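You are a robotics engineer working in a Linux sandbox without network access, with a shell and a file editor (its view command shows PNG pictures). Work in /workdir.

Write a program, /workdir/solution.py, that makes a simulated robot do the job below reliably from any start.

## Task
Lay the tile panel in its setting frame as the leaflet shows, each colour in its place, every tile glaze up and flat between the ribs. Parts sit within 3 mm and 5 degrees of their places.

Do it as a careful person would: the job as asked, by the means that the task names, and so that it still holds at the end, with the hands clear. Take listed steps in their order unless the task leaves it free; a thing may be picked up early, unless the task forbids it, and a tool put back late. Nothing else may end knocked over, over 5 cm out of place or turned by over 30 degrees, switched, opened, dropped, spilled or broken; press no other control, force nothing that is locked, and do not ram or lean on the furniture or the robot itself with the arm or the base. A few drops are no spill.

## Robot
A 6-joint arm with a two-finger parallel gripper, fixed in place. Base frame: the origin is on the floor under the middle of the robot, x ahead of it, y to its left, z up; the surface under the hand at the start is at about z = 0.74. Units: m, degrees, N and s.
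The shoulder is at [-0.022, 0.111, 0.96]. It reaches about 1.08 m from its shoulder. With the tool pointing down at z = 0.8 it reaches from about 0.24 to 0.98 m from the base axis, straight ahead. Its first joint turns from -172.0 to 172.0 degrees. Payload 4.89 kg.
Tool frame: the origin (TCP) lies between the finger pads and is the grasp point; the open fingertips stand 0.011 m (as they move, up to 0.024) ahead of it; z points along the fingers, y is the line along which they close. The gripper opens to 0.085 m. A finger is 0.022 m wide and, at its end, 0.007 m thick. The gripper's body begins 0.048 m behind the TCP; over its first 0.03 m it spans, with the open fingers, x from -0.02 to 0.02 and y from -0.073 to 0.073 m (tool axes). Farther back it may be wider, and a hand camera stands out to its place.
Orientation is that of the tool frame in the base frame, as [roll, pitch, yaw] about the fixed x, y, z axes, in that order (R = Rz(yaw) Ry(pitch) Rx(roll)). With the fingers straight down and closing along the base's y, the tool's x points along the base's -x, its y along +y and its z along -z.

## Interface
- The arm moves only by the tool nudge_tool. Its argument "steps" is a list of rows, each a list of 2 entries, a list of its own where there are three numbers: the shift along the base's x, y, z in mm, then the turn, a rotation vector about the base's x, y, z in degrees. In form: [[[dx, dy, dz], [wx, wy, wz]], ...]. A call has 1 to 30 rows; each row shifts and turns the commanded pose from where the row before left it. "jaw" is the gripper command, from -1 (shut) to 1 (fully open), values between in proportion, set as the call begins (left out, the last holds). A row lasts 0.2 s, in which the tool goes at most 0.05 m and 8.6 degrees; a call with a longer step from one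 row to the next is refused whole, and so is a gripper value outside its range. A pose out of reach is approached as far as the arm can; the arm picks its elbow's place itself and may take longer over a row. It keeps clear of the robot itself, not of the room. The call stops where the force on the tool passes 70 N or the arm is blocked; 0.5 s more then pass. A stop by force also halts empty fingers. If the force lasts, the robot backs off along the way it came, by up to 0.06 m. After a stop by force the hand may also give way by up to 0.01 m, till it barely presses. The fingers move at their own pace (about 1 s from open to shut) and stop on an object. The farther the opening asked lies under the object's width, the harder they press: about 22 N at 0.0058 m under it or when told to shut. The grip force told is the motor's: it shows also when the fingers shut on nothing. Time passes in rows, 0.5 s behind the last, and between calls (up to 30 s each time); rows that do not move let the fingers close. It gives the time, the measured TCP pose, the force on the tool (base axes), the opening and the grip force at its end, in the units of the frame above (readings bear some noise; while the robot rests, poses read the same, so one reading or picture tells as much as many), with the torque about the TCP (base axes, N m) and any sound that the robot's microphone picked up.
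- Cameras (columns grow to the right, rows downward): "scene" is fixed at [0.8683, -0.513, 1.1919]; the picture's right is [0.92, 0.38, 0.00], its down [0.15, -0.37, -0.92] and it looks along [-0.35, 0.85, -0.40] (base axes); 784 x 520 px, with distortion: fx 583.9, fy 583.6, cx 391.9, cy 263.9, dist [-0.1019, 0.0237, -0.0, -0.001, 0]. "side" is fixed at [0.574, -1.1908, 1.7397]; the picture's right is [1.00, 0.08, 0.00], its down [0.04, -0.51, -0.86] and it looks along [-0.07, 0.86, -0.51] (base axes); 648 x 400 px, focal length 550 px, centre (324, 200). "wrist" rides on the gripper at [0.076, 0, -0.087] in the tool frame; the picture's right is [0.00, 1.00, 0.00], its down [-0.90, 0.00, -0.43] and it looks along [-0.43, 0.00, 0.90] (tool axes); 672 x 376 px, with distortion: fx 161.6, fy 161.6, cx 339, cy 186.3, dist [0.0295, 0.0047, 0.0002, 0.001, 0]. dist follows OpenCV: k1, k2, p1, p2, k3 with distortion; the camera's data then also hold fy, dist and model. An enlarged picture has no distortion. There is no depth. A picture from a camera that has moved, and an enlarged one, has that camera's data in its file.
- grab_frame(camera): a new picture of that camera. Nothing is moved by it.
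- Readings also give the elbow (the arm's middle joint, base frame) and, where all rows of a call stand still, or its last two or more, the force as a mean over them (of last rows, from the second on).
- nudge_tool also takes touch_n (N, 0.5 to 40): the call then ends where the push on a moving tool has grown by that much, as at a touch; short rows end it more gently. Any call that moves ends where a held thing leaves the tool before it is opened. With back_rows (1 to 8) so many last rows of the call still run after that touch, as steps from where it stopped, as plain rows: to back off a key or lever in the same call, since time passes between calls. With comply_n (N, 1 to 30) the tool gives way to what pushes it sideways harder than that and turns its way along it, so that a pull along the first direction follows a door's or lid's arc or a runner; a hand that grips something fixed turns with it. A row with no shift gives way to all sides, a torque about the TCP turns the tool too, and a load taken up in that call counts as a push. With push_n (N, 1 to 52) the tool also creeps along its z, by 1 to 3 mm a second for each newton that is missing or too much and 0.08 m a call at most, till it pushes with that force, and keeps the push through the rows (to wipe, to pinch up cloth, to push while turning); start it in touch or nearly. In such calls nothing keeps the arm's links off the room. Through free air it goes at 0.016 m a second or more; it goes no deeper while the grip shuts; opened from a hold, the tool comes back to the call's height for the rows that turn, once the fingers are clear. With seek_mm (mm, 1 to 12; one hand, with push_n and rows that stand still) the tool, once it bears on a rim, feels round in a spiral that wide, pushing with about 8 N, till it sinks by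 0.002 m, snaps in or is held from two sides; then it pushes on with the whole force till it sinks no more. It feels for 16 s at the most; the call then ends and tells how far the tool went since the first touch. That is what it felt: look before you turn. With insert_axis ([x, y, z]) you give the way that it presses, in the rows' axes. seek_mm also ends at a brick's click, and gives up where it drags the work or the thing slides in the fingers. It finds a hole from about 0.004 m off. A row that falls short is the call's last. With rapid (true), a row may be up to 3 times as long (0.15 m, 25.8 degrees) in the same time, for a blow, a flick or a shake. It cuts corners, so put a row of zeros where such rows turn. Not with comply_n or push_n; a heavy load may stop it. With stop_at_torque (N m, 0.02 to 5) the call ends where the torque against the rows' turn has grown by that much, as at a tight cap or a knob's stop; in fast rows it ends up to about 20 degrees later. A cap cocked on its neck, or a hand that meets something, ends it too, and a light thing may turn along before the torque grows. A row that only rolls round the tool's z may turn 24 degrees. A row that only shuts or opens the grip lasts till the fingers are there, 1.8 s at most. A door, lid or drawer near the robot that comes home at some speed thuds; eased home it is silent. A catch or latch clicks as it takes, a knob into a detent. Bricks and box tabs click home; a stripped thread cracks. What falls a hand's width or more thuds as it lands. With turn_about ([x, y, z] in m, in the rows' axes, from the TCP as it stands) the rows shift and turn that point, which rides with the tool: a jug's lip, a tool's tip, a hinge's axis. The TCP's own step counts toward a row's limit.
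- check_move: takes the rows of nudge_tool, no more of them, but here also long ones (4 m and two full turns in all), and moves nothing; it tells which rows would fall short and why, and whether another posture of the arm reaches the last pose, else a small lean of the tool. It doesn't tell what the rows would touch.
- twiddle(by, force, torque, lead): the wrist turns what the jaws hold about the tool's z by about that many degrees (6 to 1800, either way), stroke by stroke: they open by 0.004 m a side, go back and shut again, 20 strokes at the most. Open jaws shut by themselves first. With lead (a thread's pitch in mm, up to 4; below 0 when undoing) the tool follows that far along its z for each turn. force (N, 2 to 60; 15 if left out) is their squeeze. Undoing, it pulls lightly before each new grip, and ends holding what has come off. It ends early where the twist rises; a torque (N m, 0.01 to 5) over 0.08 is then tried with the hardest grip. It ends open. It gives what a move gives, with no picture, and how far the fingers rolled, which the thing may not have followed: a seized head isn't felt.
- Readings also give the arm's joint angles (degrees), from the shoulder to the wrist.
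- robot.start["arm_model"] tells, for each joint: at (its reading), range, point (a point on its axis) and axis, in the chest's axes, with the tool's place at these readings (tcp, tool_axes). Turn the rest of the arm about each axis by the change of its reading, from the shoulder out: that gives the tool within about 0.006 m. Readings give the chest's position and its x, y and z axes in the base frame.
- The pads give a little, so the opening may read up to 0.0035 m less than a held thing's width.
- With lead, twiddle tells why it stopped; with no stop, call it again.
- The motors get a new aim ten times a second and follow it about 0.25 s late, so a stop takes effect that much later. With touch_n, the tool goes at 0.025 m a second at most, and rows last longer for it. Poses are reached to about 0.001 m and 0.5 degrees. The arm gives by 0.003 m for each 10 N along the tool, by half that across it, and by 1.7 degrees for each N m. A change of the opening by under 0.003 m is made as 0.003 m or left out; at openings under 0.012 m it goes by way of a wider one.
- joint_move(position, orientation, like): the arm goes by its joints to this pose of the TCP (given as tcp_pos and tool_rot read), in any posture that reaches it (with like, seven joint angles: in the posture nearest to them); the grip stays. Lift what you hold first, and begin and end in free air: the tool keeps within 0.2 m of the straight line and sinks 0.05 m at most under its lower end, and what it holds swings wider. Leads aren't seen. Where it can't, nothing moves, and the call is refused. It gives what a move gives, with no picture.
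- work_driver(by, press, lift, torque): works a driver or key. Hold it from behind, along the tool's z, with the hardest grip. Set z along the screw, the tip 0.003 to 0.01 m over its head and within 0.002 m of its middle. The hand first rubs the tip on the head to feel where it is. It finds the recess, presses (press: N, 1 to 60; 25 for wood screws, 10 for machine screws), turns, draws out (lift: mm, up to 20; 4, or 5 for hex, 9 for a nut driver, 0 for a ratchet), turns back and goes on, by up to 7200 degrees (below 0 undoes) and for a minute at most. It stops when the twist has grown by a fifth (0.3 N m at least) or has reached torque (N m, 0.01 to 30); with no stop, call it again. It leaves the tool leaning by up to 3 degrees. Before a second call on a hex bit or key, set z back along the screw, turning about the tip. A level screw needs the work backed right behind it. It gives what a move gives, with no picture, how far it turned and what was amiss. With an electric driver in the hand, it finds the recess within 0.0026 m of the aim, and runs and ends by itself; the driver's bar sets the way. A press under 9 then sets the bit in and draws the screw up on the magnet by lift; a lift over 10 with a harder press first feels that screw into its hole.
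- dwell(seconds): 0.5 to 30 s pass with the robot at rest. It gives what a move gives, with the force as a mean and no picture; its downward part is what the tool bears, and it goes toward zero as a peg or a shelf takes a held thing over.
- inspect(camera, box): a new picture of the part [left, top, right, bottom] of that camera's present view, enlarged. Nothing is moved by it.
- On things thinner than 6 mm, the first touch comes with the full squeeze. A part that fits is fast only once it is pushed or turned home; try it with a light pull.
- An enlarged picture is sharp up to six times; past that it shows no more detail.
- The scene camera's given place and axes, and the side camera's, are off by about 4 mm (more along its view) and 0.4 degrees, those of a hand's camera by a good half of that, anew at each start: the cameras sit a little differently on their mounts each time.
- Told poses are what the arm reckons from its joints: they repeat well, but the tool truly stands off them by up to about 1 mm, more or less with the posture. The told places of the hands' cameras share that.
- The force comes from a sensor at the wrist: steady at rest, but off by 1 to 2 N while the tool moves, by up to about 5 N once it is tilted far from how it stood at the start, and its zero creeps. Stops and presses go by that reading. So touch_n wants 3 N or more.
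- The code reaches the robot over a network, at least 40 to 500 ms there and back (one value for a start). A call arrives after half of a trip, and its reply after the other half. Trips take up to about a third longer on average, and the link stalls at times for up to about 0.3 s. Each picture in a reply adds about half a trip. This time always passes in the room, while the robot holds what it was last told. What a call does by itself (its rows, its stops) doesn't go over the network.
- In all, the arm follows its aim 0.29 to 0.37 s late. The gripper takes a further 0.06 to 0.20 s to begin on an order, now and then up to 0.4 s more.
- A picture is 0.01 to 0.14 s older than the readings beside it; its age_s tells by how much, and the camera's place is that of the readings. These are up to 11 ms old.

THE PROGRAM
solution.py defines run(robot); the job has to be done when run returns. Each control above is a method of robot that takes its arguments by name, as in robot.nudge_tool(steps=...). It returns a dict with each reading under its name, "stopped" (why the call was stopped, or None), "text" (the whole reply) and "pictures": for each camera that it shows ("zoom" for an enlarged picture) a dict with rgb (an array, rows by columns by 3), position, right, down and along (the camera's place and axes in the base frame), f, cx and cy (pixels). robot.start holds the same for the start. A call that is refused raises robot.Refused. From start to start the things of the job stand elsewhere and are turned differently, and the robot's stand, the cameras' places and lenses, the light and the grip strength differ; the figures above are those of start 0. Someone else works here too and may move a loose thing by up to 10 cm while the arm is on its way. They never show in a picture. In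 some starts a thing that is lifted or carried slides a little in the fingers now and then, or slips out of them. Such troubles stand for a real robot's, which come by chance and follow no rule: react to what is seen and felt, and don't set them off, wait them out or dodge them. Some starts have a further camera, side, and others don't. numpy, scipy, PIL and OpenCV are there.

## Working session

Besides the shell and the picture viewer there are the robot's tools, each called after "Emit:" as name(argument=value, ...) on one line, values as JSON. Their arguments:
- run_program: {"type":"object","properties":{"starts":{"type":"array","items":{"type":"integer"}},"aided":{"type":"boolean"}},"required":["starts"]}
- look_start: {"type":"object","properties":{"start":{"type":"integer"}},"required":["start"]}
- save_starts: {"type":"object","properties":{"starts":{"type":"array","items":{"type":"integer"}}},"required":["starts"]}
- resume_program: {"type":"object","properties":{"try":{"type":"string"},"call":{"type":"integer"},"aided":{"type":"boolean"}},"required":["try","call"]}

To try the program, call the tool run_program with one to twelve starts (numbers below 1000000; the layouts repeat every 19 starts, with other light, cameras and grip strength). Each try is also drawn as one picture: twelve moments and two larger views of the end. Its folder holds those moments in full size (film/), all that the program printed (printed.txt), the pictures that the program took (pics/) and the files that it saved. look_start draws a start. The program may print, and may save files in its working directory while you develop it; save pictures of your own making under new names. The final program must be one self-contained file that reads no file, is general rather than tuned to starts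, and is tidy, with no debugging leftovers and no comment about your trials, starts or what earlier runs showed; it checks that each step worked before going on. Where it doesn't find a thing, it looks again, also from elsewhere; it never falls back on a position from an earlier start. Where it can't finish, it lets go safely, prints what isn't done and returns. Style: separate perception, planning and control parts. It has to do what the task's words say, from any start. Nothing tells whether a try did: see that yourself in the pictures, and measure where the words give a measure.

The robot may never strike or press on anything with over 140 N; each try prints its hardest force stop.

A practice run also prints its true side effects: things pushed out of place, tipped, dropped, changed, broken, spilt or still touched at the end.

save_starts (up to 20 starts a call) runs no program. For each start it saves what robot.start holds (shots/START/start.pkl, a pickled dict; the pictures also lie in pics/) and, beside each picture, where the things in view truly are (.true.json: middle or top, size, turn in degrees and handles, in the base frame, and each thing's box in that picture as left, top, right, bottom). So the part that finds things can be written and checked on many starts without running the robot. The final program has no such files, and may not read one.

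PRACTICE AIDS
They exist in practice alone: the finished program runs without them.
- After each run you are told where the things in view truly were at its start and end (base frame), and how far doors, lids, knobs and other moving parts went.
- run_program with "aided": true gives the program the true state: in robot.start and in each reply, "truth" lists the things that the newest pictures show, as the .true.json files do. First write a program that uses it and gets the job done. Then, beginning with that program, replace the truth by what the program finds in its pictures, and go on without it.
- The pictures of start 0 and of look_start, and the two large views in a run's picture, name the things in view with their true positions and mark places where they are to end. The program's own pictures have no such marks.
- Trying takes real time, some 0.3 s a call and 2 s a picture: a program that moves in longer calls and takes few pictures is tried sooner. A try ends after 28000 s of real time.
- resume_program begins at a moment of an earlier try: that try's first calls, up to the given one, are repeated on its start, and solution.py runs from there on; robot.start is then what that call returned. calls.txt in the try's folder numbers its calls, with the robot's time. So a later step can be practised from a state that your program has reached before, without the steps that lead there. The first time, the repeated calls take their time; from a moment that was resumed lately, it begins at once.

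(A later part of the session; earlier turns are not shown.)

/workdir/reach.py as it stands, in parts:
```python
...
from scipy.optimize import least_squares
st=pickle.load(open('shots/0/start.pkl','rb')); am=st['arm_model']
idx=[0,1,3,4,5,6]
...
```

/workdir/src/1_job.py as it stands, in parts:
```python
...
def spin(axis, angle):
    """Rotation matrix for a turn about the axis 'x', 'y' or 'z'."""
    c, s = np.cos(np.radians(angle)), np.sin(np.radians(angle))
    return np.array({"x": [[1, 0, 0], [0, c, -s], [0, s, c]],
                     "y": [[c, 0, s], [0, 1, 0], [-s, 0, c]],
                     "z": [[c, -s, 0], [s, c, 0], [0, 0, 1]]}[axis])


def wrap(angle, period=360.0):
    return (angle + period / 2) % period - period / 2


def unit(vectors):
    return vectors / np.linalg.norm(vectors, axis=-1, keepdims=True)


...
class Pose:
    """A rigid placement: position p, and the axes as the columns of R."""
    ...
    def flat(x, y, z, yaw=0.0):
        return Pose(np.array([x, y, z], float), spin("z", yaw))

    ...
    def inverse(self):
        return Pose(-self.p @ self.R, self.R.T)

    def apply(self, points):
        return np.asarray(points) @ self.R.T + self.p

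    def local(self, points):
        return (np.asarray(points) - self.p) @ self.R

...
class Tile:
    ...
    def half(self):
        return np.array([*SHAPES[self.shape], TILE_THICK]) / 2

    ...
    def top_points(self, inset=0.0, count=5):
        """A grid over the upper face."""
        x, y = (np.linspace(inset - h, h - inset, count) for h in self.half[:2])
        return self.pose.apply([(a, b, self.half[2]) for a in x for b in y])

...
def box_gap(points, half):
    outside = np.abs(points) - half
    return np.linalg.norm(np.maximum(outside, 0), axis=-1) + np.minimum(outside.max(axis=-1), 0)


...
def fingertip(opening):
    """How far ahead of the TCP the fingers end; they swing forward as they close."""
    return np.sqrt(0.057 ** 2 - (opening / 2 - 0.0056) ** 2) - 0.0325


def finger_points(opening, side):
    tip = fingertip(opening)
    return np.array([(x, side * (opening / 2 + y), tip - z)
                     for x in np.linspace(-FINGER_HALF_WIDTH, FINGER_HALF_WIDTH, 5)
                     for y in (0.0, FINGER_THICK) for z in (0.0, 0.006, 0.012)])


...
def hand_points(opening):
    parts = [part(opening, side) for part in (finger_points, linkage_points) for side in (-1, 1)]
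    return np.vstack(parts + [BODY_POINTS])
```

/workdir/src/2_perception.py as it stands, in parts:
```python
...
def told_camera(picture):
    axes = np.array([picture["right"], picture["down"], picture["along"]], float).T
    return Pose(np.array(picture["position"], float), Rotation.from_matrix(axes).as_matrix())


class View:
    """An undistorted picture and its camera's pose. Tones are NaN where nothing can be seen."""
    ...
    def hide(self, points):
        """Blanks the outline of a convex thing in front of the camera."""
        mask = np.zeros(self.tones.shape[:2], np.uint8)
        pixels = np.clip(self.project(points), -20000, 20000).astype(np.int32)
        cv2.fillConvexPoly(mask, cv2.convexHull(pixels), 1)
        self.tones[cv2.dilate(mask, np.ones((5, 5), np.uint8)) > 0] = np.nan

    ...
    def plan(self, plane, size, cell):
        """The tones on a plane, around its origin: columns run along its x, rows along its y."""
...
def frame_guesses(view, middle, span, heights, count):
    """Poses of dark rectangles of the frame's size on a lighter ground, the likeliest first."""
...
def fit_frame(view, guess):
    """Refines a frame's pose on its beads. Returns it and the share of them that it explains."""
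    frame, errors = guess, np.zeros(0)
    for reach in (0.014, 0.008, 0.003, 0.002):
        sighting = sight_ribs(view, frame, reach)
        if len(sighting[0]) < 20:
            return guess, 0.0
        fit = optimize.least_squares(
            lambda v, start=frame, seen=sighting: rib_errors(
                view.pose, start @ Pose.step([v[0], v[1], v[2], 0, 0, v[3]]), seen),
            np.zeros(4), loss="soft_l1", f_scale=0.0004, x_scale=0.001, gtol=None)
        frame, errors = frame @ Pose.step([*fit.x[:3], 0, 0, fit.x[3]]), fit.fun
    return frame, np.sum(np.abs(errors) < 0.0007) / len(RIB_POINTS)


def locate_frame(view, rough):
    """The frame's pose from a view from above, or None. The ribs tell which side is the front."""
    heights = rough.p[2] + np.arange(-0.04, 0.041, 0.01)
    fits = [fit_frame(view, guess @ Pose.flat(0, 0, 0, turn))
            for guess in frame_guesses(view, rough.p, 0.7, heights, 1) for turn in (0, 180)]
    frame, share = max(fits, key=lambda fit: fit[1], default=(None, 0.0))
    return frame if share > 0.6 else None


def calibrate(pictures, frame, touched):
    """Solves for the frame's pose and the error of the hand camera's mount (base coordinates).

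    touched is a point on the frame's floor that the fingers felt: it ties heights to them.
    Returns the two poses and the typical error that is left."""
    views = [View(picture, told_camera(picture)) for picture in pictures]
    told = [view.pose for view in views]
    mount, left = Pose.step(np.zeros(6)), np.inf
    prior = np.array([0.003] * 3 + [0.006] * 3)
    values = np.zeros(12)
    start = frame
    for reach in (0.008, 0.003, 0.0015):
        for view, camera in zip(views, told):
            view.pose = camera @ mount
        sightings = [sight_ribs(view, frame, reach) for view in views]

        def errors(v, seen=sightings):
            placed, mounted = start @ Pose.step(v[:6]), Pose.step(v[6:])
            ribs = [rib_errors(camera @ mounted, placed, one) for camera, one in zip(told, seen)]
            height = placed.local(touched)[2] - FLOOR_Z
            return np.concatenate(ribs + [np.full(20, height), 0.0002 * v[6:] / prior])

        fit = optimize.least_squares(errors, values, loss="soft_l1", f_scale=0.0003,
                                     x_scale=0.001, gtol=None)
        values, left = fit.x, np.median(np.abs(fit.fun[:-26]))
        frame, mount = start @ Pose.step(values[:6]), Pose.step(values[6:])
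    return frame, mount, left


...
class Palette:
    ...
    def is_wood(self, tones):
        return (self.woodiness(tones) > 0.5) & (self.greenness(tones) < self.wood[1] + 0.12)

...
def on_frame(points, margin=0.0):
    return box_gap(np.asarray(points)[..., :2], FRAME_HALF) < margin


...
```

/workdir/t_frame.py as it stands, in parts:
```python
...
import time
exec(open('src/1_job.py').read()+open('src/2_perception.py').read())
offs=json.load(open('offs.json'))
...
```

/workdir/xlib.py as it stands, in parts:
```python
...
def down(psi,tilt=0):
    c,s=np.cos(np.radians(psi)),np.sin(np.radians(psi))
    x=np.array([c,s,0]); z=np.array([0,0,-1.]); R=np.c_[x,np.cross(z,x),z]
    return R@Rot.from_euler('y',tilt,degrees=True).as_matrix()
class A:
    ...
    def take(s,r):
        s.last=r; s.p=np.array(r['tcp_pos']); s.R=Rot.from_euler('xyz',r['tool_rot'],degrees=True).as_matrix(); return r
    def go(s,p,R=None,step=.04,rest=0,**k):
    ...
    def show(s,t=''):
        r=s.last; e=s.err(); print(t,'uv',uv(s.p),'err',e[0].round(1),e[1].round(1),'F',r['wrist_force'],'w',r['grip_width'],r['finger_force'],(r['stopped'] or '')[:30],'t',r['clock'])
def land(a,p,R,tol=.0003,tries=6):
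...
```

```bash
cd /workdir; python3 - <<'E'
s=open('src/2_perception.py').read()
s=s.replace('''    return frame, np.sum(np.abs(errors) < 0.0007) / len(RIB_POINTS)
''','''    allowed = 0.0005 + 0.001 * np.linalg.norm(view.pose.p - frame.p)
    return frame, np.sum(np.abs(errors) < allowed) / len(RIB_POINTS)
''')
s=s.replace('''def locate_frame(view, rough):
    """The frame's pose from a view from above, or None. The ribs tell which side is the front."""
    heights = rough.p[2] + np.arange(-0.04, 0.041, 0.01)
    fits = [fit_frame(view, guess @ Pose.flat(0, 0, 0, turn))
            for guess in frame_guesses(view, rough.p, 0.7, heights, 1) for turn in (0, 180)]
    frame, share = max(fits, key=lambda fit: fit[1], default=(None, 0.0))
    return frame if share > 0.6 else None
''','''def locate_frame(view, middle, span=0.7):
    """The frame's pose, or None. The ribs prove that it is the frame and tell which side is FRONT."""
    fits = [fit_frame(view, guess @ Pose.flat(0, 0, 0, turn))
            for z in BENCH_HEIGHTS for guess in frame_guesses(view, middle, span, [z], 1)
            for turn in (0, 180)]
    frame, share = max(fits, key=lambda fit: fit[1], default=(None, 0.0))
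    return frame if share > 0.55 else None
''')
s+='''class BenchMap:
    """Where the bare bench has been seen. Whatever else stands on or behind it is an obstacle."""

    CELL, SIZE = 0.002, (800, 400)
    END_ROOM = 0.07    # how far the hand may stand out over the bench's ends

    def __init__(self):
        self.plane = Pose.flat(0, 0, 0)
        x, y = ((np.arange(n) - (n - 1) / 2) * self.CELL for n in self.SIZE)
        self.grid = np.stack([*np.meshgrid(x, y), np.zeros(self.SIZE[::-1])], axis=-1)
        self.bare = on_frame(self.grid, 0.012)
        self.low = self.tall = self.inside = None

    def add(self, view, palette, tiles):
        wood = palette.is_wood(view.plan(self.plane, self.SIZE, self.CELL))
        near = np.linalg.norm(self.grid[..., :2] - view.pose.p[:2], axis=-1) < 1.6 * view.pose.p[2]
        self.bare |= wood & near
        for tile in tiles:
            corners = np.vstack([tile.top_points(-0.005, 2) - [0, 0, z] for z in (0, TILE_THICK)])
            shadow = view.pose.p + (corners - view.pose.p) / (1 - corners[:, 2:] / view.pose.p[2])
            patch = np.zeros(self.bare.shape, np.uint8)
            cv2.fillConvexPoly(patch, cv2.convexHull(self._cells(shadow).astype(np.int32)), 1)
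            self.bare |= patch > 0
        self._derive()

    def _cells(self, points):
        return np.asarray(points)[..., :2] / self.CELL + (np.array(self.SIZE) - 1) / 2

    def _distances(self, blocked):
        out, into = (cv2.distanceTransform(mask.astype(np.uint8), cv2.DIST_L2, 5)
                     for mask in (~blocked, blocked))
        return (out - into) * self.CELL

    def _derive(self):
        def opened(mask, width):
            disc = cv2.getStructuringElement(cv2.MORPH_ELLIPSE, (int(width / self.CELL) | 1,) * 2)
            return cv2.morphologyEx(mask.astype(np.uint8), cv2.MORPH_OPEN, disc) > 0

        labels, _ = ndimage.label(opened(self.bare, 0.006))
        bench = labels == labels[self.SIZE[1] // 2, self.SIZE[0] // 2]
        x, y = self.grid[..., 0], self.grid[..., 1]
        level = bench & (np.abs(y) < FRAME_HALF[1])
        left, right = x[level].min() + 0.004, x[level].max() - 0.004
        front = max(y[bench].min(), -FRAME_HALF[1] - 0.045) + 0.004
        within = (x > left) & (x < right) & (y > front)
        beyond = (x < left - self.END_ROOM) | (x > right + self.END_ROOM)
        unknown = ~self.bare & (y > front)
        self.low = self._distances(opened(unknown & (within | (x > right + 0.015)), 0.008))
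        self.tall = self._distances(opened(unknown & (within | beyond), 0.05))
        self.inside = self._distances(~(bench & within))

    def lookup(self, field, points):
        cells = self._cells(points)
        return ndimage.map_coordinates(field, [cells[..., 1], cells[..., 0]], order=1, mode="nearest")


'''
open('src/2_perception.py','w').write(s)
E
cat > src/3_planning.py <<'E'
# ======================================================================================
# Planning
# ======================================================================================

GRIP_DEPTH = 0.0048      # how far the fingertips reach down a tile's sides
CARRY_Z = 0.023          # a carried tile's underside
TRAVEL_Z = 0.045         # empty fingertips
MAX_HEADING, MAX_LEAN = 135.0, 46.0
LOW_THINGS_Z = 0.03
LANE_Y = -0.03           # on this line the hand can turn freely in front of the leaflet


@dataclass(frozen=True, eq=False)
class Stance:
    """A tool pose whose fingers close level.

    At heading 0 the camera is on the FRONT side; a lean brings that side down."""
    p: np.ndarray
    heading: float = 0.0
    lean: float = 0.0

    @staticmethod
    def of(pose):
        closing = pose.R[:, 1]
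        heading = wrap(np.degrees(np.arctan2(-closing[1], -closing[0])))
        pointing = pose.R[:, 2] @ spin("z", heading)
        return Stance(pose.p, heading, np.degrees(np.arctan2(pointing[1], -pointing[2])))

    @property
    def pose(self):
        return Pose(self.p, spin("z", self.heading - 90) @ spin("x", 180) @ spin("y", -self.lean))

    def moved(self, shift):
        return replace(self, p=self.p + shift)

    def at(self, z):
        return self.moved((z - self.p[2]) * UP)

    def toward(self, other, share):
        return Stance(*(a + (b - a) * share for a, b in (
            (self.p, other.p), (self.heading, other.heading), (self.lean, other.lean))))


class Reach:
    """Tells whether the arm can take a tool pose in its present posture (base coordinates)."""

    MIN_BEND, JOINT_MARGIN = 12.0, 8.0

    def __init__(self, start):
        model = start["arm_model"]
        chest = Pose(np.array(start["chest position"]), np.array(start["chest axes"]).T)
        joints = [i for i, axis in enumerate(model["axis"]) if np.any(axis)]
        foot, shoulder, elbow, wrist, _, flange = chest.apply(np.array(model["point"])[joints])
        axes = np.array(model["axis"])[joints] @ chest.R.T
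        hinge, tcp = axes[1], chest.apply(model["tcp"])
        centre = flange + axes[5] * ((wrist - flange) @ axes[5])
        upper, fore = (np.linalg.norm(np.cross(b - a, hinge))
                       for a, b in ((shoulder, elbow), (elbow, wrist)))
        self.shoulder = np.array([foot[0], foot[1], shoulder[2]])
        self.stretch = (upper + fore) * np.cos(np.radians(self.MIN_BEND / 2))
        self.sideways = (centre - foot) @ hinge
        self.wrist_link = np.linalg.norm(np.cross(centre - wrist, hinge))
        self.hand_length = np.linalg.norm(tcp - centre)
        self.roll_limit = model["range"][joints[5]][1] - self.JOINT_MARGIN

    def allows(self, pose):
        pointing = pose.R[:, 2]
        centre = pose.p - self.hand_length * pointing - self.shoulder
        radius = np.linalg.norm(centre[:2])
        if radius < self.sideways + 0.15:
            return False
        bearing = np.arctan2(centre[1], centre[0]) - np.arcsin(self.sideways / radius)
        hinge = np.array([-np.sin(bearing), np.cos(bearing), 0.0])
        inward = np.cross(hinge, pointing)
        if np.linalg.norm(inward) < 0.5:
            return False
        inward = unit(inward)
        wrist = centre - self.sideways * hinge + self.wrist_link * inward
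        roll = np.degrees(np.arctan2(-inward @ pose.R[:, 1], inward @ pose.R[:, 0]))
        return np.linalg.norm(wrist) < self.stretch and abs(roll) < self.roll_limit


@dataclass(frozen=True, eq=False)
class Grasp:
    stance: Stance
    width: float
    opening: float
    cost: float
    direct: bool    # the tile can go straight into the frame as it is held

    @property
    def above(self):
        """The stance from which the open hand goes straight down."""
        lowest = self.stance.pose.apply(finger_points(self.opening, 1))[:, 2].min()
        return self.stance.moved(max(TRAVEL_Z - lowest, 0.03) * UP)


def shortfall(clearance, wanted):
    return max(0.0, wanted - clearance) / wanted


class Planner:
    """Chooses grasps, resting places and routes that keep the hand clear of things."""

    def __init__(self, reach, panel, bench):
        self.reach, self.panel, self.bench = reach, panel, bench

    def reachable(self, stance):
        return abs(stance.heading) <= MAX_HEADING and self.reach.allows(self.panel @ stance.pose)

    def tall_clearance(self, points):
        return self.bench.lookup(self.bench.tall, points).min()

    def low_clearance(self, points, tiles):
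        """The least distance to the bench, the frame with its brackets, tiles and other low things."""
        points = points[points[:, 2] < LOW_THINGS_Z + 0.02]
        z, corner = points[:, 2], np.abs(points[:, :2]) - FRAME_HALF - BRACKET_THICK + BRACKET_ARM / 2
        frame = np.minimum(box_gap(points[:, :2], FRAME_HALF), box_gap(corner, BRACKET_ARM / 2))
        gaps = [z + 0.003, np.maximum(frame, z - RIB_Z),
                np.maximum(self.bench.lookup(self.bench.low, points), z - LOW_THINGS_Z)]
        for tile in tiles:
            gaps.append(np.maximum(tile.gap(points), tile.pose.local(points)[:, 2] - tile.half[2]))
        return np.min(gaps)

    def grasps(self, tile):
        """Every way to pinch the tile that is in reach, with what it costs apart from clearances."""
        for quarter in range(4):
            heading = wrap(tile.pose.yaw + 90 + 90 * quarter)
            length, width = 2 * tile.half[:2][::-1 if quarter % 2 else 1]
            toward_camera = spin("z", heading) @ [0.0, -1.0, 0.0]
            slides = np.arange(-length / 2 + 0.01, length / 2 - 0.0099, length / 8 - 0.0025)
            for slide, lean in itertools.product(slides, (0, 10, 20, 28, 35, 41, MAX_LEAN)):
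                spot = tile.pose.p + slide * toward_camera
                top = tile.pose.p[2] + tile.half[2] - (spot - tile.pose.p) @ tile.pose.R[:, 2]
                direct = lean == 0 and width == TILE_WIDTH
                depth = GRIP_DEPTH if direct else TILE_THICK - 0.0025
                stance = Stance(np.zeros(3), heading, lean)
                pad = stance.pose.apply(finger_points(width, 1) * [1, 0, 1])
                lowest = pad[:, 2].min()
                touching = pad[pad[:, 2] < lowest + depth - 0.001].mean(axis=0)
                stance = stance.moved([*(spot - touching)[:2], top - depth - lowest])
                cost = (0 if direct else 3 + lean / 20) + (slide / 0.018) ** 2 + abs(heading) / 300
                if self.reachable(stance) and self.reachable(stance.moved(0.04 * UP)):
                    yield stance, width, cost, direct

    def best_grasp(self, tile, others):
        """The cheapest grasp with room for the hand, or None."""
        near = [other for other in others if np.linalg.norm(other.pose.p - tile.pose.p) < 0.2]
        best = None
        for stance, width, cost, direct in sorted(self.grasps(tile), key=lambda item: item[2]):
            if best and cost >= best.cost:
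                break
            for margin in (0.005, 0.0035, 0.0022):
                opening = min(width + 2 * margin, MAX_OPENING)
                points = stance.pose.apply(hand_points(opening))
                low, tall = self.low_clearance(points, near), self.tall_clearance(points)
                total = (cost + 3 * shortfall(low, 0.003) + 4 * shortfall(tall, 0.012)
                         + 2 * shortfall((opening - width) / 2, 0.005))
                if low > 0.0005 and tall > -0.004 and (best is None or total < best.cost):
                    best = Grasp(stance, width, opening, total, direct)
        return best

    def viewpoint(self, target, heading):
        """An upright stance in reach from which the camera sees target between the open fingers."""
        for back in np.arange(0.0, 0.25, 0.02):
            z = target[2] + TRAVEL_Z + fingertip(TILE_WIDTH) + 0.8 * back
            stance = Stance(np.array([target[0], target[1], z]), heading)
            stance = stance.moved(back * stance.pose.R[:, 0])
            clear = self.tall_clearance(stance.pose.apply(hand_points(MAX_OPENING))) > 0.003
            if clear and self.reachable(stance):
                return stance
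        return None

    def within_reach(self, stance):
        """The stance, drawn toward the robot as far as needed."""
        home = unit((self.panel.local(self.reach.shoulder) - stance.p) * [1, 1, 0])
        drawn = (stance.moved(back * home) for back in np.arange(0, 0.5, 0.02))
        return next((one for one in drawn if self.reachable(one)), None)

    def resting_stance(self, now, held, opening, tiles):
        """Where to set the held tile down so that an upright hand can take it again, or None."""
        spots = itertools.product(np.arange(-0.45, 0.451, 0.015), np.arange(-0.09, 0.121, 0.015))
        turns = [0.0] if abs((held.pose.R[:, 0])[1]) < 0.5 else [0.0, 45.0, -45.0]
        options = [(np.linalg.norm(np.array(spot) - now.p[:2]) + 0.5 * abs(spot[1] + 0.04), spot, turn)
                   for spot in spots for turn in turns if not on_frame(spot, 0.03)]
        for wanted in (0.016, 0.008, 0.003):
            for _, spot, turn in sorted(options):
                stance = replace(now, p=np.zeros(3), heading=turn)
                stance = stance.moved([*spot, TILE_THICK / 2] - (stance.pose @ held.pose).p)
                tile = replace(held, pose=stance.pose @ held.pose)
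                body = tile.top_points(count=7) - [0, 0, TILE_THICK / 2]
                points = stance.pose.apply(hand_points(opening))
                if (self.bench.lookup(self.bench.inside, body).min() > wanted / 2
                        and self.low_clearance(body + 0.0 * UP, tiles) > min(wanted, 0.008)
                        and all(other.gap(body).min() > wanted for other in tiles)
                        and self.low_clearance(points, tiles) > 0.002
                        and self.tall_clearance(points) > 0.01
                        and self.reachable(stance) and self.reachable(stance.moved(0.03 * UP))):
                    again = self.best_grasp(tile, tiles)
                    if again and again.direct:
                        return stance
        return None

    def route(self, start, goal, opening):
        """Waypoints to goal: straight if that is clear, else by way of the lane."""
        points = hand_points(opening)

        def clearance(stance):
            return self.tall_clearance(stance.pose.apply(points))

        def to_lane(stance):
            return stance.moved([0.0, min(0.0, LANE_Y - stance.p[1]), 0.0])

        def worst(path):
            stances = [a.toward(b, share) for a, b in zip([start] + path, path)
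                       for share in np.linspace(0, 1, 16)]
            return min(map(clearance, stances)) - (not all(map(self.reachable, stances[1:])))

        paths = [[goal], [to_lane(start), goal], [to_lane(goal), goal],
                 [to_lane(start), to_lane(goal), goal]]
        enough = min(0.015, clearance(start), clearance(goal)) - 0.002
        scores = [min(worst(path), enough) for path in paths]
        return paths[int(np.argmax(scores))]


def laying_stance(place, held, heading):
    """The stance, near that heading, that puts a tile held so exactly in its place."""
    lean = 0.0
    upright = Stance(np.zeros(3), heading, lean)
    turn = wrap(place.pose.yaw - (upright.pose @ held.pose).yaw, place.symmetry)
    stance = replace(upright, heading=heading + turn)
    return stance.moved(place.pose.p - (stance.pose @ held.pose).p)


def laying_heading(place, heading):
    """Tiles that lie across the frame are laid from the nearer side, all others from the front."""
    return 0.0 if place.pose.yaw > 45 else float(np.copysign(90.0, heading))


E
cat > src/4_control.py <<'E'
# ======================================================================================
# Control
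# ======================================================================================

class Trouble(Exception):
    """A step went wrong in a way that the job cannot get round."""


class Arm:
    """Moves the tool through stances, and takes pictures, in the coordinates of self.work."""

    MAX_ROWS, MAX_TURN, TOUCH = 30, 8.0, 4.0
    STILL = [[0.0, 0.0, 0.0], [0.0, 0.0, 0.0]]

    def __init__(self, robot):
        self.robot = robot
        self.work = self.mount = Pose.flat(0, 0, 0)
        self._read(robot.start)
        self.aim = self.tool
        self.lens = robot.start["pictures"]["wrist"]
        self.lens_in_tool = self.tool.inverse() @ told_camera(self.lens)

    def _read(self, reply):
        rotation = Rotation.from_euler("xyz", reply["tool_rot"], degrees=True)
        self.tool = Pose(np.array(reply["tcp_pos"], float), rotation.as_matrix())
        self.opening, self.squeeze = reply["grip_width"], reply["finger_force"]
        self.stopped = reply["stopped"]

    @property
    def pose(self):
        return self.work.inverse() @ self.tool

    @property
    def stance(self):
        return Stance.of(self.pose)

    @property
    def tips_z(self):
        return self.pose.p[2] - fingertip(self.opening)

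    def holds(self, width):
        return abs(self.opening - width) < 0.0035 and self.squeeze > 5

    def _send(self, poses, opening, options):
        """One row for each pose (base coordinates). Returns False if the motion was stopped."""
        if opening is not None:
            options = dict(options, jaw=float(np.clip(2 * opening / MAX_OPENING - 1, -1, 1)))
        for first in range(0, len(poses), self.MAX_ROWS):
            rows = []
            for pose in poses[first:first + self.MAX_ROWS]:
                turn = Rotation.from_matrix(pose.R @ self.aim.R.T).as_rotvec(degrees=True)
                rows.append([(1000 * (pose.p - self.aim.p)).tolist(), turn.tolist()])
                self.aim = pose
            self._read(self.robot.nudge_tool(steps=rows, **options))
            # The arm's own aim creeps against ours, so ours follows the readings a little.
            miss = self.tool.p - self.aim.p
            if self.stopped or np.linalg.norm(miss) > 0.006:
                self.aim = self.tool
                return False
            twist = Rotation.from_matrix(self.tool.R @ self.aim.R.T).as_rotvec()
            self.aim = Pose(self.aim.p + 0.3 * miss, Rotation.from_rotvec(0.3 * twist).as_matrix() @ self.aim.R)
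        return True

    def move(self, path, stride=0.04, opening=None, wait=0, settle=0, **options):
        """Goes through the stances, at most stride a row, with still rows before and after."""
        poses, start = [self.aim] * wait, Stance.of(self.work.inverse() @ self.aim)
        for goal in path:
            turn = np.hypot(goal.heading - start.heading, goal.lean - start.lean)
            rows = int(max(np.linalg.norm(goal.p - start.p) / stride, turn / self.MAX_TURN)) + 1
            poses += [self.work @ start.toward(goal, (k + 1) / rows).pose for k in range(rows)]
            start = goal
        return self._send(poses + poses[-1:] * settle, opening, options)

    def feel(self, goal, stride=0.004, **options):
        """Goes gently toward goal. Returns True if it touched something on the way."""
        return not self.move([goal], stride, touch_n=self.TOUCH, **options)

    def set_opening(self, opening):
        self._send([self.aim] * 5, opening, {})

    def land(self, goal, tolerance=0.0004):
        """The joints stick on small errors, so hops off and back until the tool rests on goal."""
        for _ in range(8):
            miss = self.stance.p - goal.p
            off = max(np.linalg.norm(miss[:2]), abs(miss[2]),
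                      0.04 * np.radians(abs(self.stance.heading - goal.heading)))
            if off < tolerance:
                break
            hop = replace(goal.moved([0.0015, 0.001, 0.0025]), heading=goal.heading + 0.7)
            if not self.move([hop, hop, goal], settle=1):
                break
            tolerance += 0.00004
        return off

    def picture(self, points, camera="wrist"):
        """An enlarged picture that holds the given points."""
        lens = self.robot.start["pictures"][camera]
        pose = self.tool @ self.lens_in_tool if camera == "wrist" else told_camera(lens)
        rays = pose.local(self.work.apply(points))
        pixels = lens["f"] * rays[:, :2] / np.maximum(rays[:, 2:], 0.02) + (lens["cx"], lens["cy"])
        size = np.array(lens["rgb"].shape[1::-1])
        low = np.clip(pixels.min(axis=0) - 6, 0, size - 40)
        high = np.clip(pixels.max(axis=0) + 6, low + 40, size)
        box = [int(value) for value in (*low, *high)]
        return self.robot.inspect(camera=camera, box=box)["pictures"]["zoom"]

    def view(self, points):
        """A view of the given points through the hand's camera, with the hand blanked out."""
        picture = self.picture(points)
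        view = View(picture, self.work.inverse() @ told_camera(picture) @ self.mount)
        for part, side in itertools.product((finger_points, linkage_points), (-1, 1)):
            view.hide(self.pose.apply(part(self.opening, side)))
        return view


E
cat > src/5_main.py <<'E'
# ======================================================================================
# The job
# ======================================================================================

def square(middle, half, z=0.0):
    return np.array([(middle[0] + x * half, middle[1] + y * half, z) for x in (-1, 1) for y in (-1, 1)])


FRAME_CORNERS = np.array([(x, y, 0.0) for x in (-1, 1) for y in (-1, 1)]) * [*FRAME_HALF + 0.03, 0]


class Job:
    def __init__(self, robot):
        self.arm = Arm(robot)
        self.reach = Reach(robot.start)
        self.bench = BenchMap()
        self.planner = self.palette = None
        self.loose, self.laid = [], []

    # ---- getting to know the bench -------------------------------------------------------

    def spot_frame(self):
        """The frame's rough pose in base coordinates, from whichever camera shows it."""
        arm = self.arm
        middle = arm.tool.p * [1, 1, 0] + BENCH_HEIGHTS.mean() * UP
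        for camera in ("scene", "side"):
            if camera not in arm.robot.start["pictures"]:
                continue
            picture = arm.picture(square(middle, 0.9, middle[2]), camera)
            for guess in frame_guesses(View(picture, told_camera(picture)), middle, 1.8, BENCH_HEIGHTS, 3):
                picture = arm.picture(guess.apply(FRAME_CORNERS * 1.1), camera)
                frame = locate_frame(View(picture, told_camera(picture)), guess.p)
                if frame:
                    return frame
        for turn in (0, 45, -90, -45):
            arm.move([replace(arm.stance, heading=arm.stance.heading + turn)], settle=1)
            frame = locate_frame(arm.view(square(middle, 0.45, middle[2])), middle, 1.2)
            if frame:
                return frame
        raise Trouble("the setting frame was not found")

    def measure_frame(self):
        """Looks at the empty frame from several sides and feels its floor, to fix the coordinates."""
        arm = self.arm
        arm.work = self.spot_frame()
        for y, z in ((-0.05, 0.22), (-0.09, 0.27), (-0.01, 0.18)):
            self.must(arm.move([Stance(np.array([0.0, y, z]))], opening=MAX_OPENING, settle=2))
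            frame = locate_frame(arm.view(FRAME_CORNERS * 1.2), np.zeros(3))
E
echo
```

```text
(no output)
```

```bash
cd /workdir; ls; wc -l src/*; cat src/1_job.py
```

```text
__pycache__
cal1.py
dev.py
mont.py
offs.json
pics
reach.py
runs
shots
solution.py
src
start0
t_frame.py
v
xlib.py
  206 src/1_job.py
  428 src/2_perception.py
  239 src/3_planning.py
  115 src/4_control.py
   48 src/5_main.py
 1036 total
"""Lay the herringbone tile panel in its setting frame, as its leaflet shows.

The laid tiles leave no room for a finger, so each tile is held by the top of its sides,
measured in the hand, lined up just over the ribs, let in, and pressed to feel that it lies flat.

Lengths are in metres and angles in degrees. Unless said otherwise, coordinates are the panel's:
origin on the bench under the middle of the frame, x to the right, y away from FRONT, z up.
"""
import itertools
from dataclasses import dataclass, replace

import cv2
import numpy as np
from scipy import ndimage, optimize
from scipy.spatial.transform import Rotation

# ======================================================================================
# The parts and the design
# ======================================================================================

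TILE_WIDTH, TILE_LENGTH, TILE_THICK, TILE_BEVEL = 0.038, 0.080, 0.011, 0.0012
SHAPES = {"long": (TILE_LENGTH, TILE_WIDTH), "square": (TILE_WIDTH, TILE_WIDTH)}

COLUMNS, ROWS, PITCH = 8, 4, 0.042
FRAME_HALF = np.array([0.175, 0.091])
FLOOR_Z, RIB_Z, RIB_WIDTH = 0.005, 0.009, 0.0023
BEAD_Z = RIB_Z - RIB_WIDTH / 2
LAID_Z = FLOOR_Z + TILE_THICK
BRACKET_ARM, BRACKET_THICK = 0.030, 0.0085
BENCH_HEIGHTS = np.arange(0.70, 0.801, 0.02)

# The leaflet's two laying steps. Each entry: colour, first column, first row, columns, rows.
LEAFLET = (
    (("white", 0, 3, 1, 1), ("grey", 0, 1, 1, 2), ("grey", 1, 2, 1, 2), ("grey", 2, 3, 1, 1),
     ("green", 0, 0, 2, 1), ("green", 1, 1, 2, 1), ("green", 2, 2, 2, 1), ("green", 3, 3, 2, 1),
     ("white", 2, 0, 1, 1), ("white", 3, 0, 1, 2)),
    (("white", 4, 1, 1, 2), ("white", 5, 2, 1, 2), ("grey", 4, 0, 2, 1), ("grey", 5, 1, 2, 1),
     ("grey", 6, 2, 2, 1), ("green", 7, 0, 1, 2), ("white", 6, 3, 1, 1), ("green", 6, 0, 1, 1),
     ("grey", 7, 3, 1, 1)),
)

UP = np.array([0.0, 0.0, 1.0])


def spin(axis, angle):
    """Rotation matrix for a turn about the axis 'x', 'y' or 'z'."""
    c, s = np.cos(np.radians(angle)), np.sin(np.radians(angle))
    return np.array({"x": [[1, 0, 0], [0, c, -s], [0, s, c]],
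                     "y": [[c, 0, s], [0, 1, 0], [-s, 0, c]],
                     "z": [[c, -s, 0], [s, c, 0], [0, 0, 1]]}[axis])


def wrap(angle, period=360.0):
    return (angle + period / 2) % period - period / 2


def unit(vectors):
    return vectors / np.linalg.norm(vectors, axis=-1, keepdims=True)


@dataclass(frozen=True, eq=False)
class Pose:
    """A rigid placement: position p, and the axes as the columns of R."""
    p: np.ndarray
    R: np.ndarray

    @staticmethod
    def flat(x, y, z, yaw=0.0):
        return Pose(np.array([x, y, z], float), spin("z", yaw))

    @staticmethod
    def step(values):
        """From a shift and a rotation vector in radians."""
        return Pose(np.array(values[:3], float), Rotation.from_rotvec(values[3:6]).as_matrix())

    def __matmul__(self, other):
        return Pose(self.apply(other.p), self.R @ other.R)

    def inverse(self):
        return Pose(-self.p @ self.R, self.R.T)

    def apply(self, points):
        return np.asarray(points) @ self.R.T + self.p

    def local(self, points):
        return (np.asarray(points) - self.p) @ self.R

    @property
    def yaw(self):
        return np.degrees(np.arctan2(self.R[1, 0], self.R[0, 0]))

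    @property
    def tilt(self):
        return np.degrees(np.arccos(min(1.0, abs(self.R[2, 2]))))


@dataclass(frozen=True, eq=False)
class Tile:
    """A tile, or the place for one. Its own x runs along its length."""
    shape: str
    pose: Pose
    colour: str = ""

    @property
    def half(self):
        return np.array([*SHAPES[self.shape], TILE_THICK]) / 2

    @property
    def kind(self):
        return f"{self.colour} {self.shape}"

    @property
    def symmetry(self):
        return 180.0 if self.shape == "long" else 90.0

    def top_points(self, inset=0.0, count=5):
        """A grid over the upper face."""
        x, y = (np.linspace(inset - h, h - inset, count) for h in self.half[:2])
        return self.pose.apply([(a, b, self.half[2]) for a in x for b in y])

    def gap(self, points):
        """How far outside the tile's footprint the points lie; below zero inside it."""
        return box_gap(self.pose.local(points)[..., :2], self.half[:2])

    def apart(self, other):
        """The largest distance between matching corners, seen from above."""
        turn = abs(wrap(self.pose.yaw - other.pose.yaw, self.symmetry))
        return np.linalg.norm((self.pose.p - other.pose.p)[:2]) + np.radians(turn) * self.half[0]

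    def overlaps(self, other, depth=0.006):
        return min(self.gap(other.top_points()).min(), other.gap(self.top_points()).min()) < -depth


def box_gap(points, half):
    outside = np.abs(points) - half
    return np.linalg.norm(np.maximum(outside, 0), axis=-1) + np.minimum(outside.max(axis=-1), 0)


def make_place(colour, column, row, columns, rows):
    x, y = (column + (columns - COLUMNS) / 2) * PITCH, (row + (rows - ROWS) / 2) * PITCH
    pose = Pose.flat(x, y, FLOOR_Z + TILE_THICK / 2, 90.0 if rows >= columns else 0.0)
    return Tile("long" if columns * rows == 2 else "square", pose, colour)


STEPS = [[make_place(*entry) for entry in step] for step in LEAFLET]
PLACES = [place for step in STEPS for place in step]


def rib_samples():
    """Points along the bright beads on top of the ribs, and the directions across them."""
    owner = np.zeros((COLUMNS, ROWS), int)
    for index, (_, column, row, columns, rows) in enumerate(itertools.chain(*LEAFLET)):
        owner[column:column + columns, row:row + rows] = index
    points, across = [], []
    for (i, j), share in itertools.product(np.ndindex(COLUMNS, ROWS), (0.22, 0.41, 0.59, 0.78)):
        if i + 1 < COLUMNS and owner[i, j] != owner[i + 1, j]:
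            points.append((i + 1, j + share))
            across.append((1.0, 0.0, 0.0))
        if j + 1 < ROWS and owner[i, j] != owner[i, j + 1]:
            points.append((i + share, j + 1))
            across.append((0.0, 1.0, 0.0))
    points = (np.array(points) - (COLUMNS / 2, ROWS / 2)) * PITCH
    return np.c_[points, np.full(len(points), BEAD_Z)], np.array(across)


RIB_POINTS, RIB_ACROSS = rib_samples()

# ======================================================================================
# The hand's shape (tool coordinates)
# ======================================================================================

MAX_OPENING, FINGER_HALF_WIDTH, FINGER_THICK = 0.085, 0.011, 0.0075


def fingertip(opening):
    """How far ahead of the TCP the fingers end; they swing forward as they close."""
    return np.sqrt(0.057 ** 2 - (opening / 2 - 0.0056) ** 2) - 0.0325


def finger_points(opening, side):
    tip = fingertip(opening)
    return np.array([(x, side * (opening / 2 + y), tip - z)
                     for x in np.linspace(-FINGER_HALF_WIDTH, FINGER_HALF_WIDTH, 5)
                     for y in (0.0, FINGER_THICK) for z in (0.0, 0.006, 0.012)])


def linkage_points(opening, side):
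    tip = fingertip(opening)
    return np.array([(sign * x, side * y, z) for sign in (-1, 1) for x, y, z in (
        (0.012, opening / 2, tip - 0.010), (0.012, opening / 2 + 0.011, tip - 0.010),
        (0.020, opening / 2 - 0.002, tip - 0.040), (0.020, opening / 2 + 0.024, tip - 0.040),
        (0.020, 0.060 + 0.15 * opening, -0.060), (0.020, 0.0, -0.050))])


BODY_POINTS = np.array(
    [(r * np.cos(a), r * np.sin(a), z) for r, z in ((0.040, -0.09), (0.042, -0.17), (0.050, -0.26))
     for a in np.radians(np.arange(0, 360, 30))]
    + [(x, y, z) for y in (-0.016, 0.016) for x, z in (
        (-0.057, -0.080), (-0.057, -0.120), (0.065, -0.090), (0.088, -0.080), (0.100, -0.105))])


def hand_points(opening):
    parts = [part(opening, side) for part in (finger_points, linkage_points) for side in (-1, 1)]
    return np.vstack(parts + [BODY_POINTS])
```

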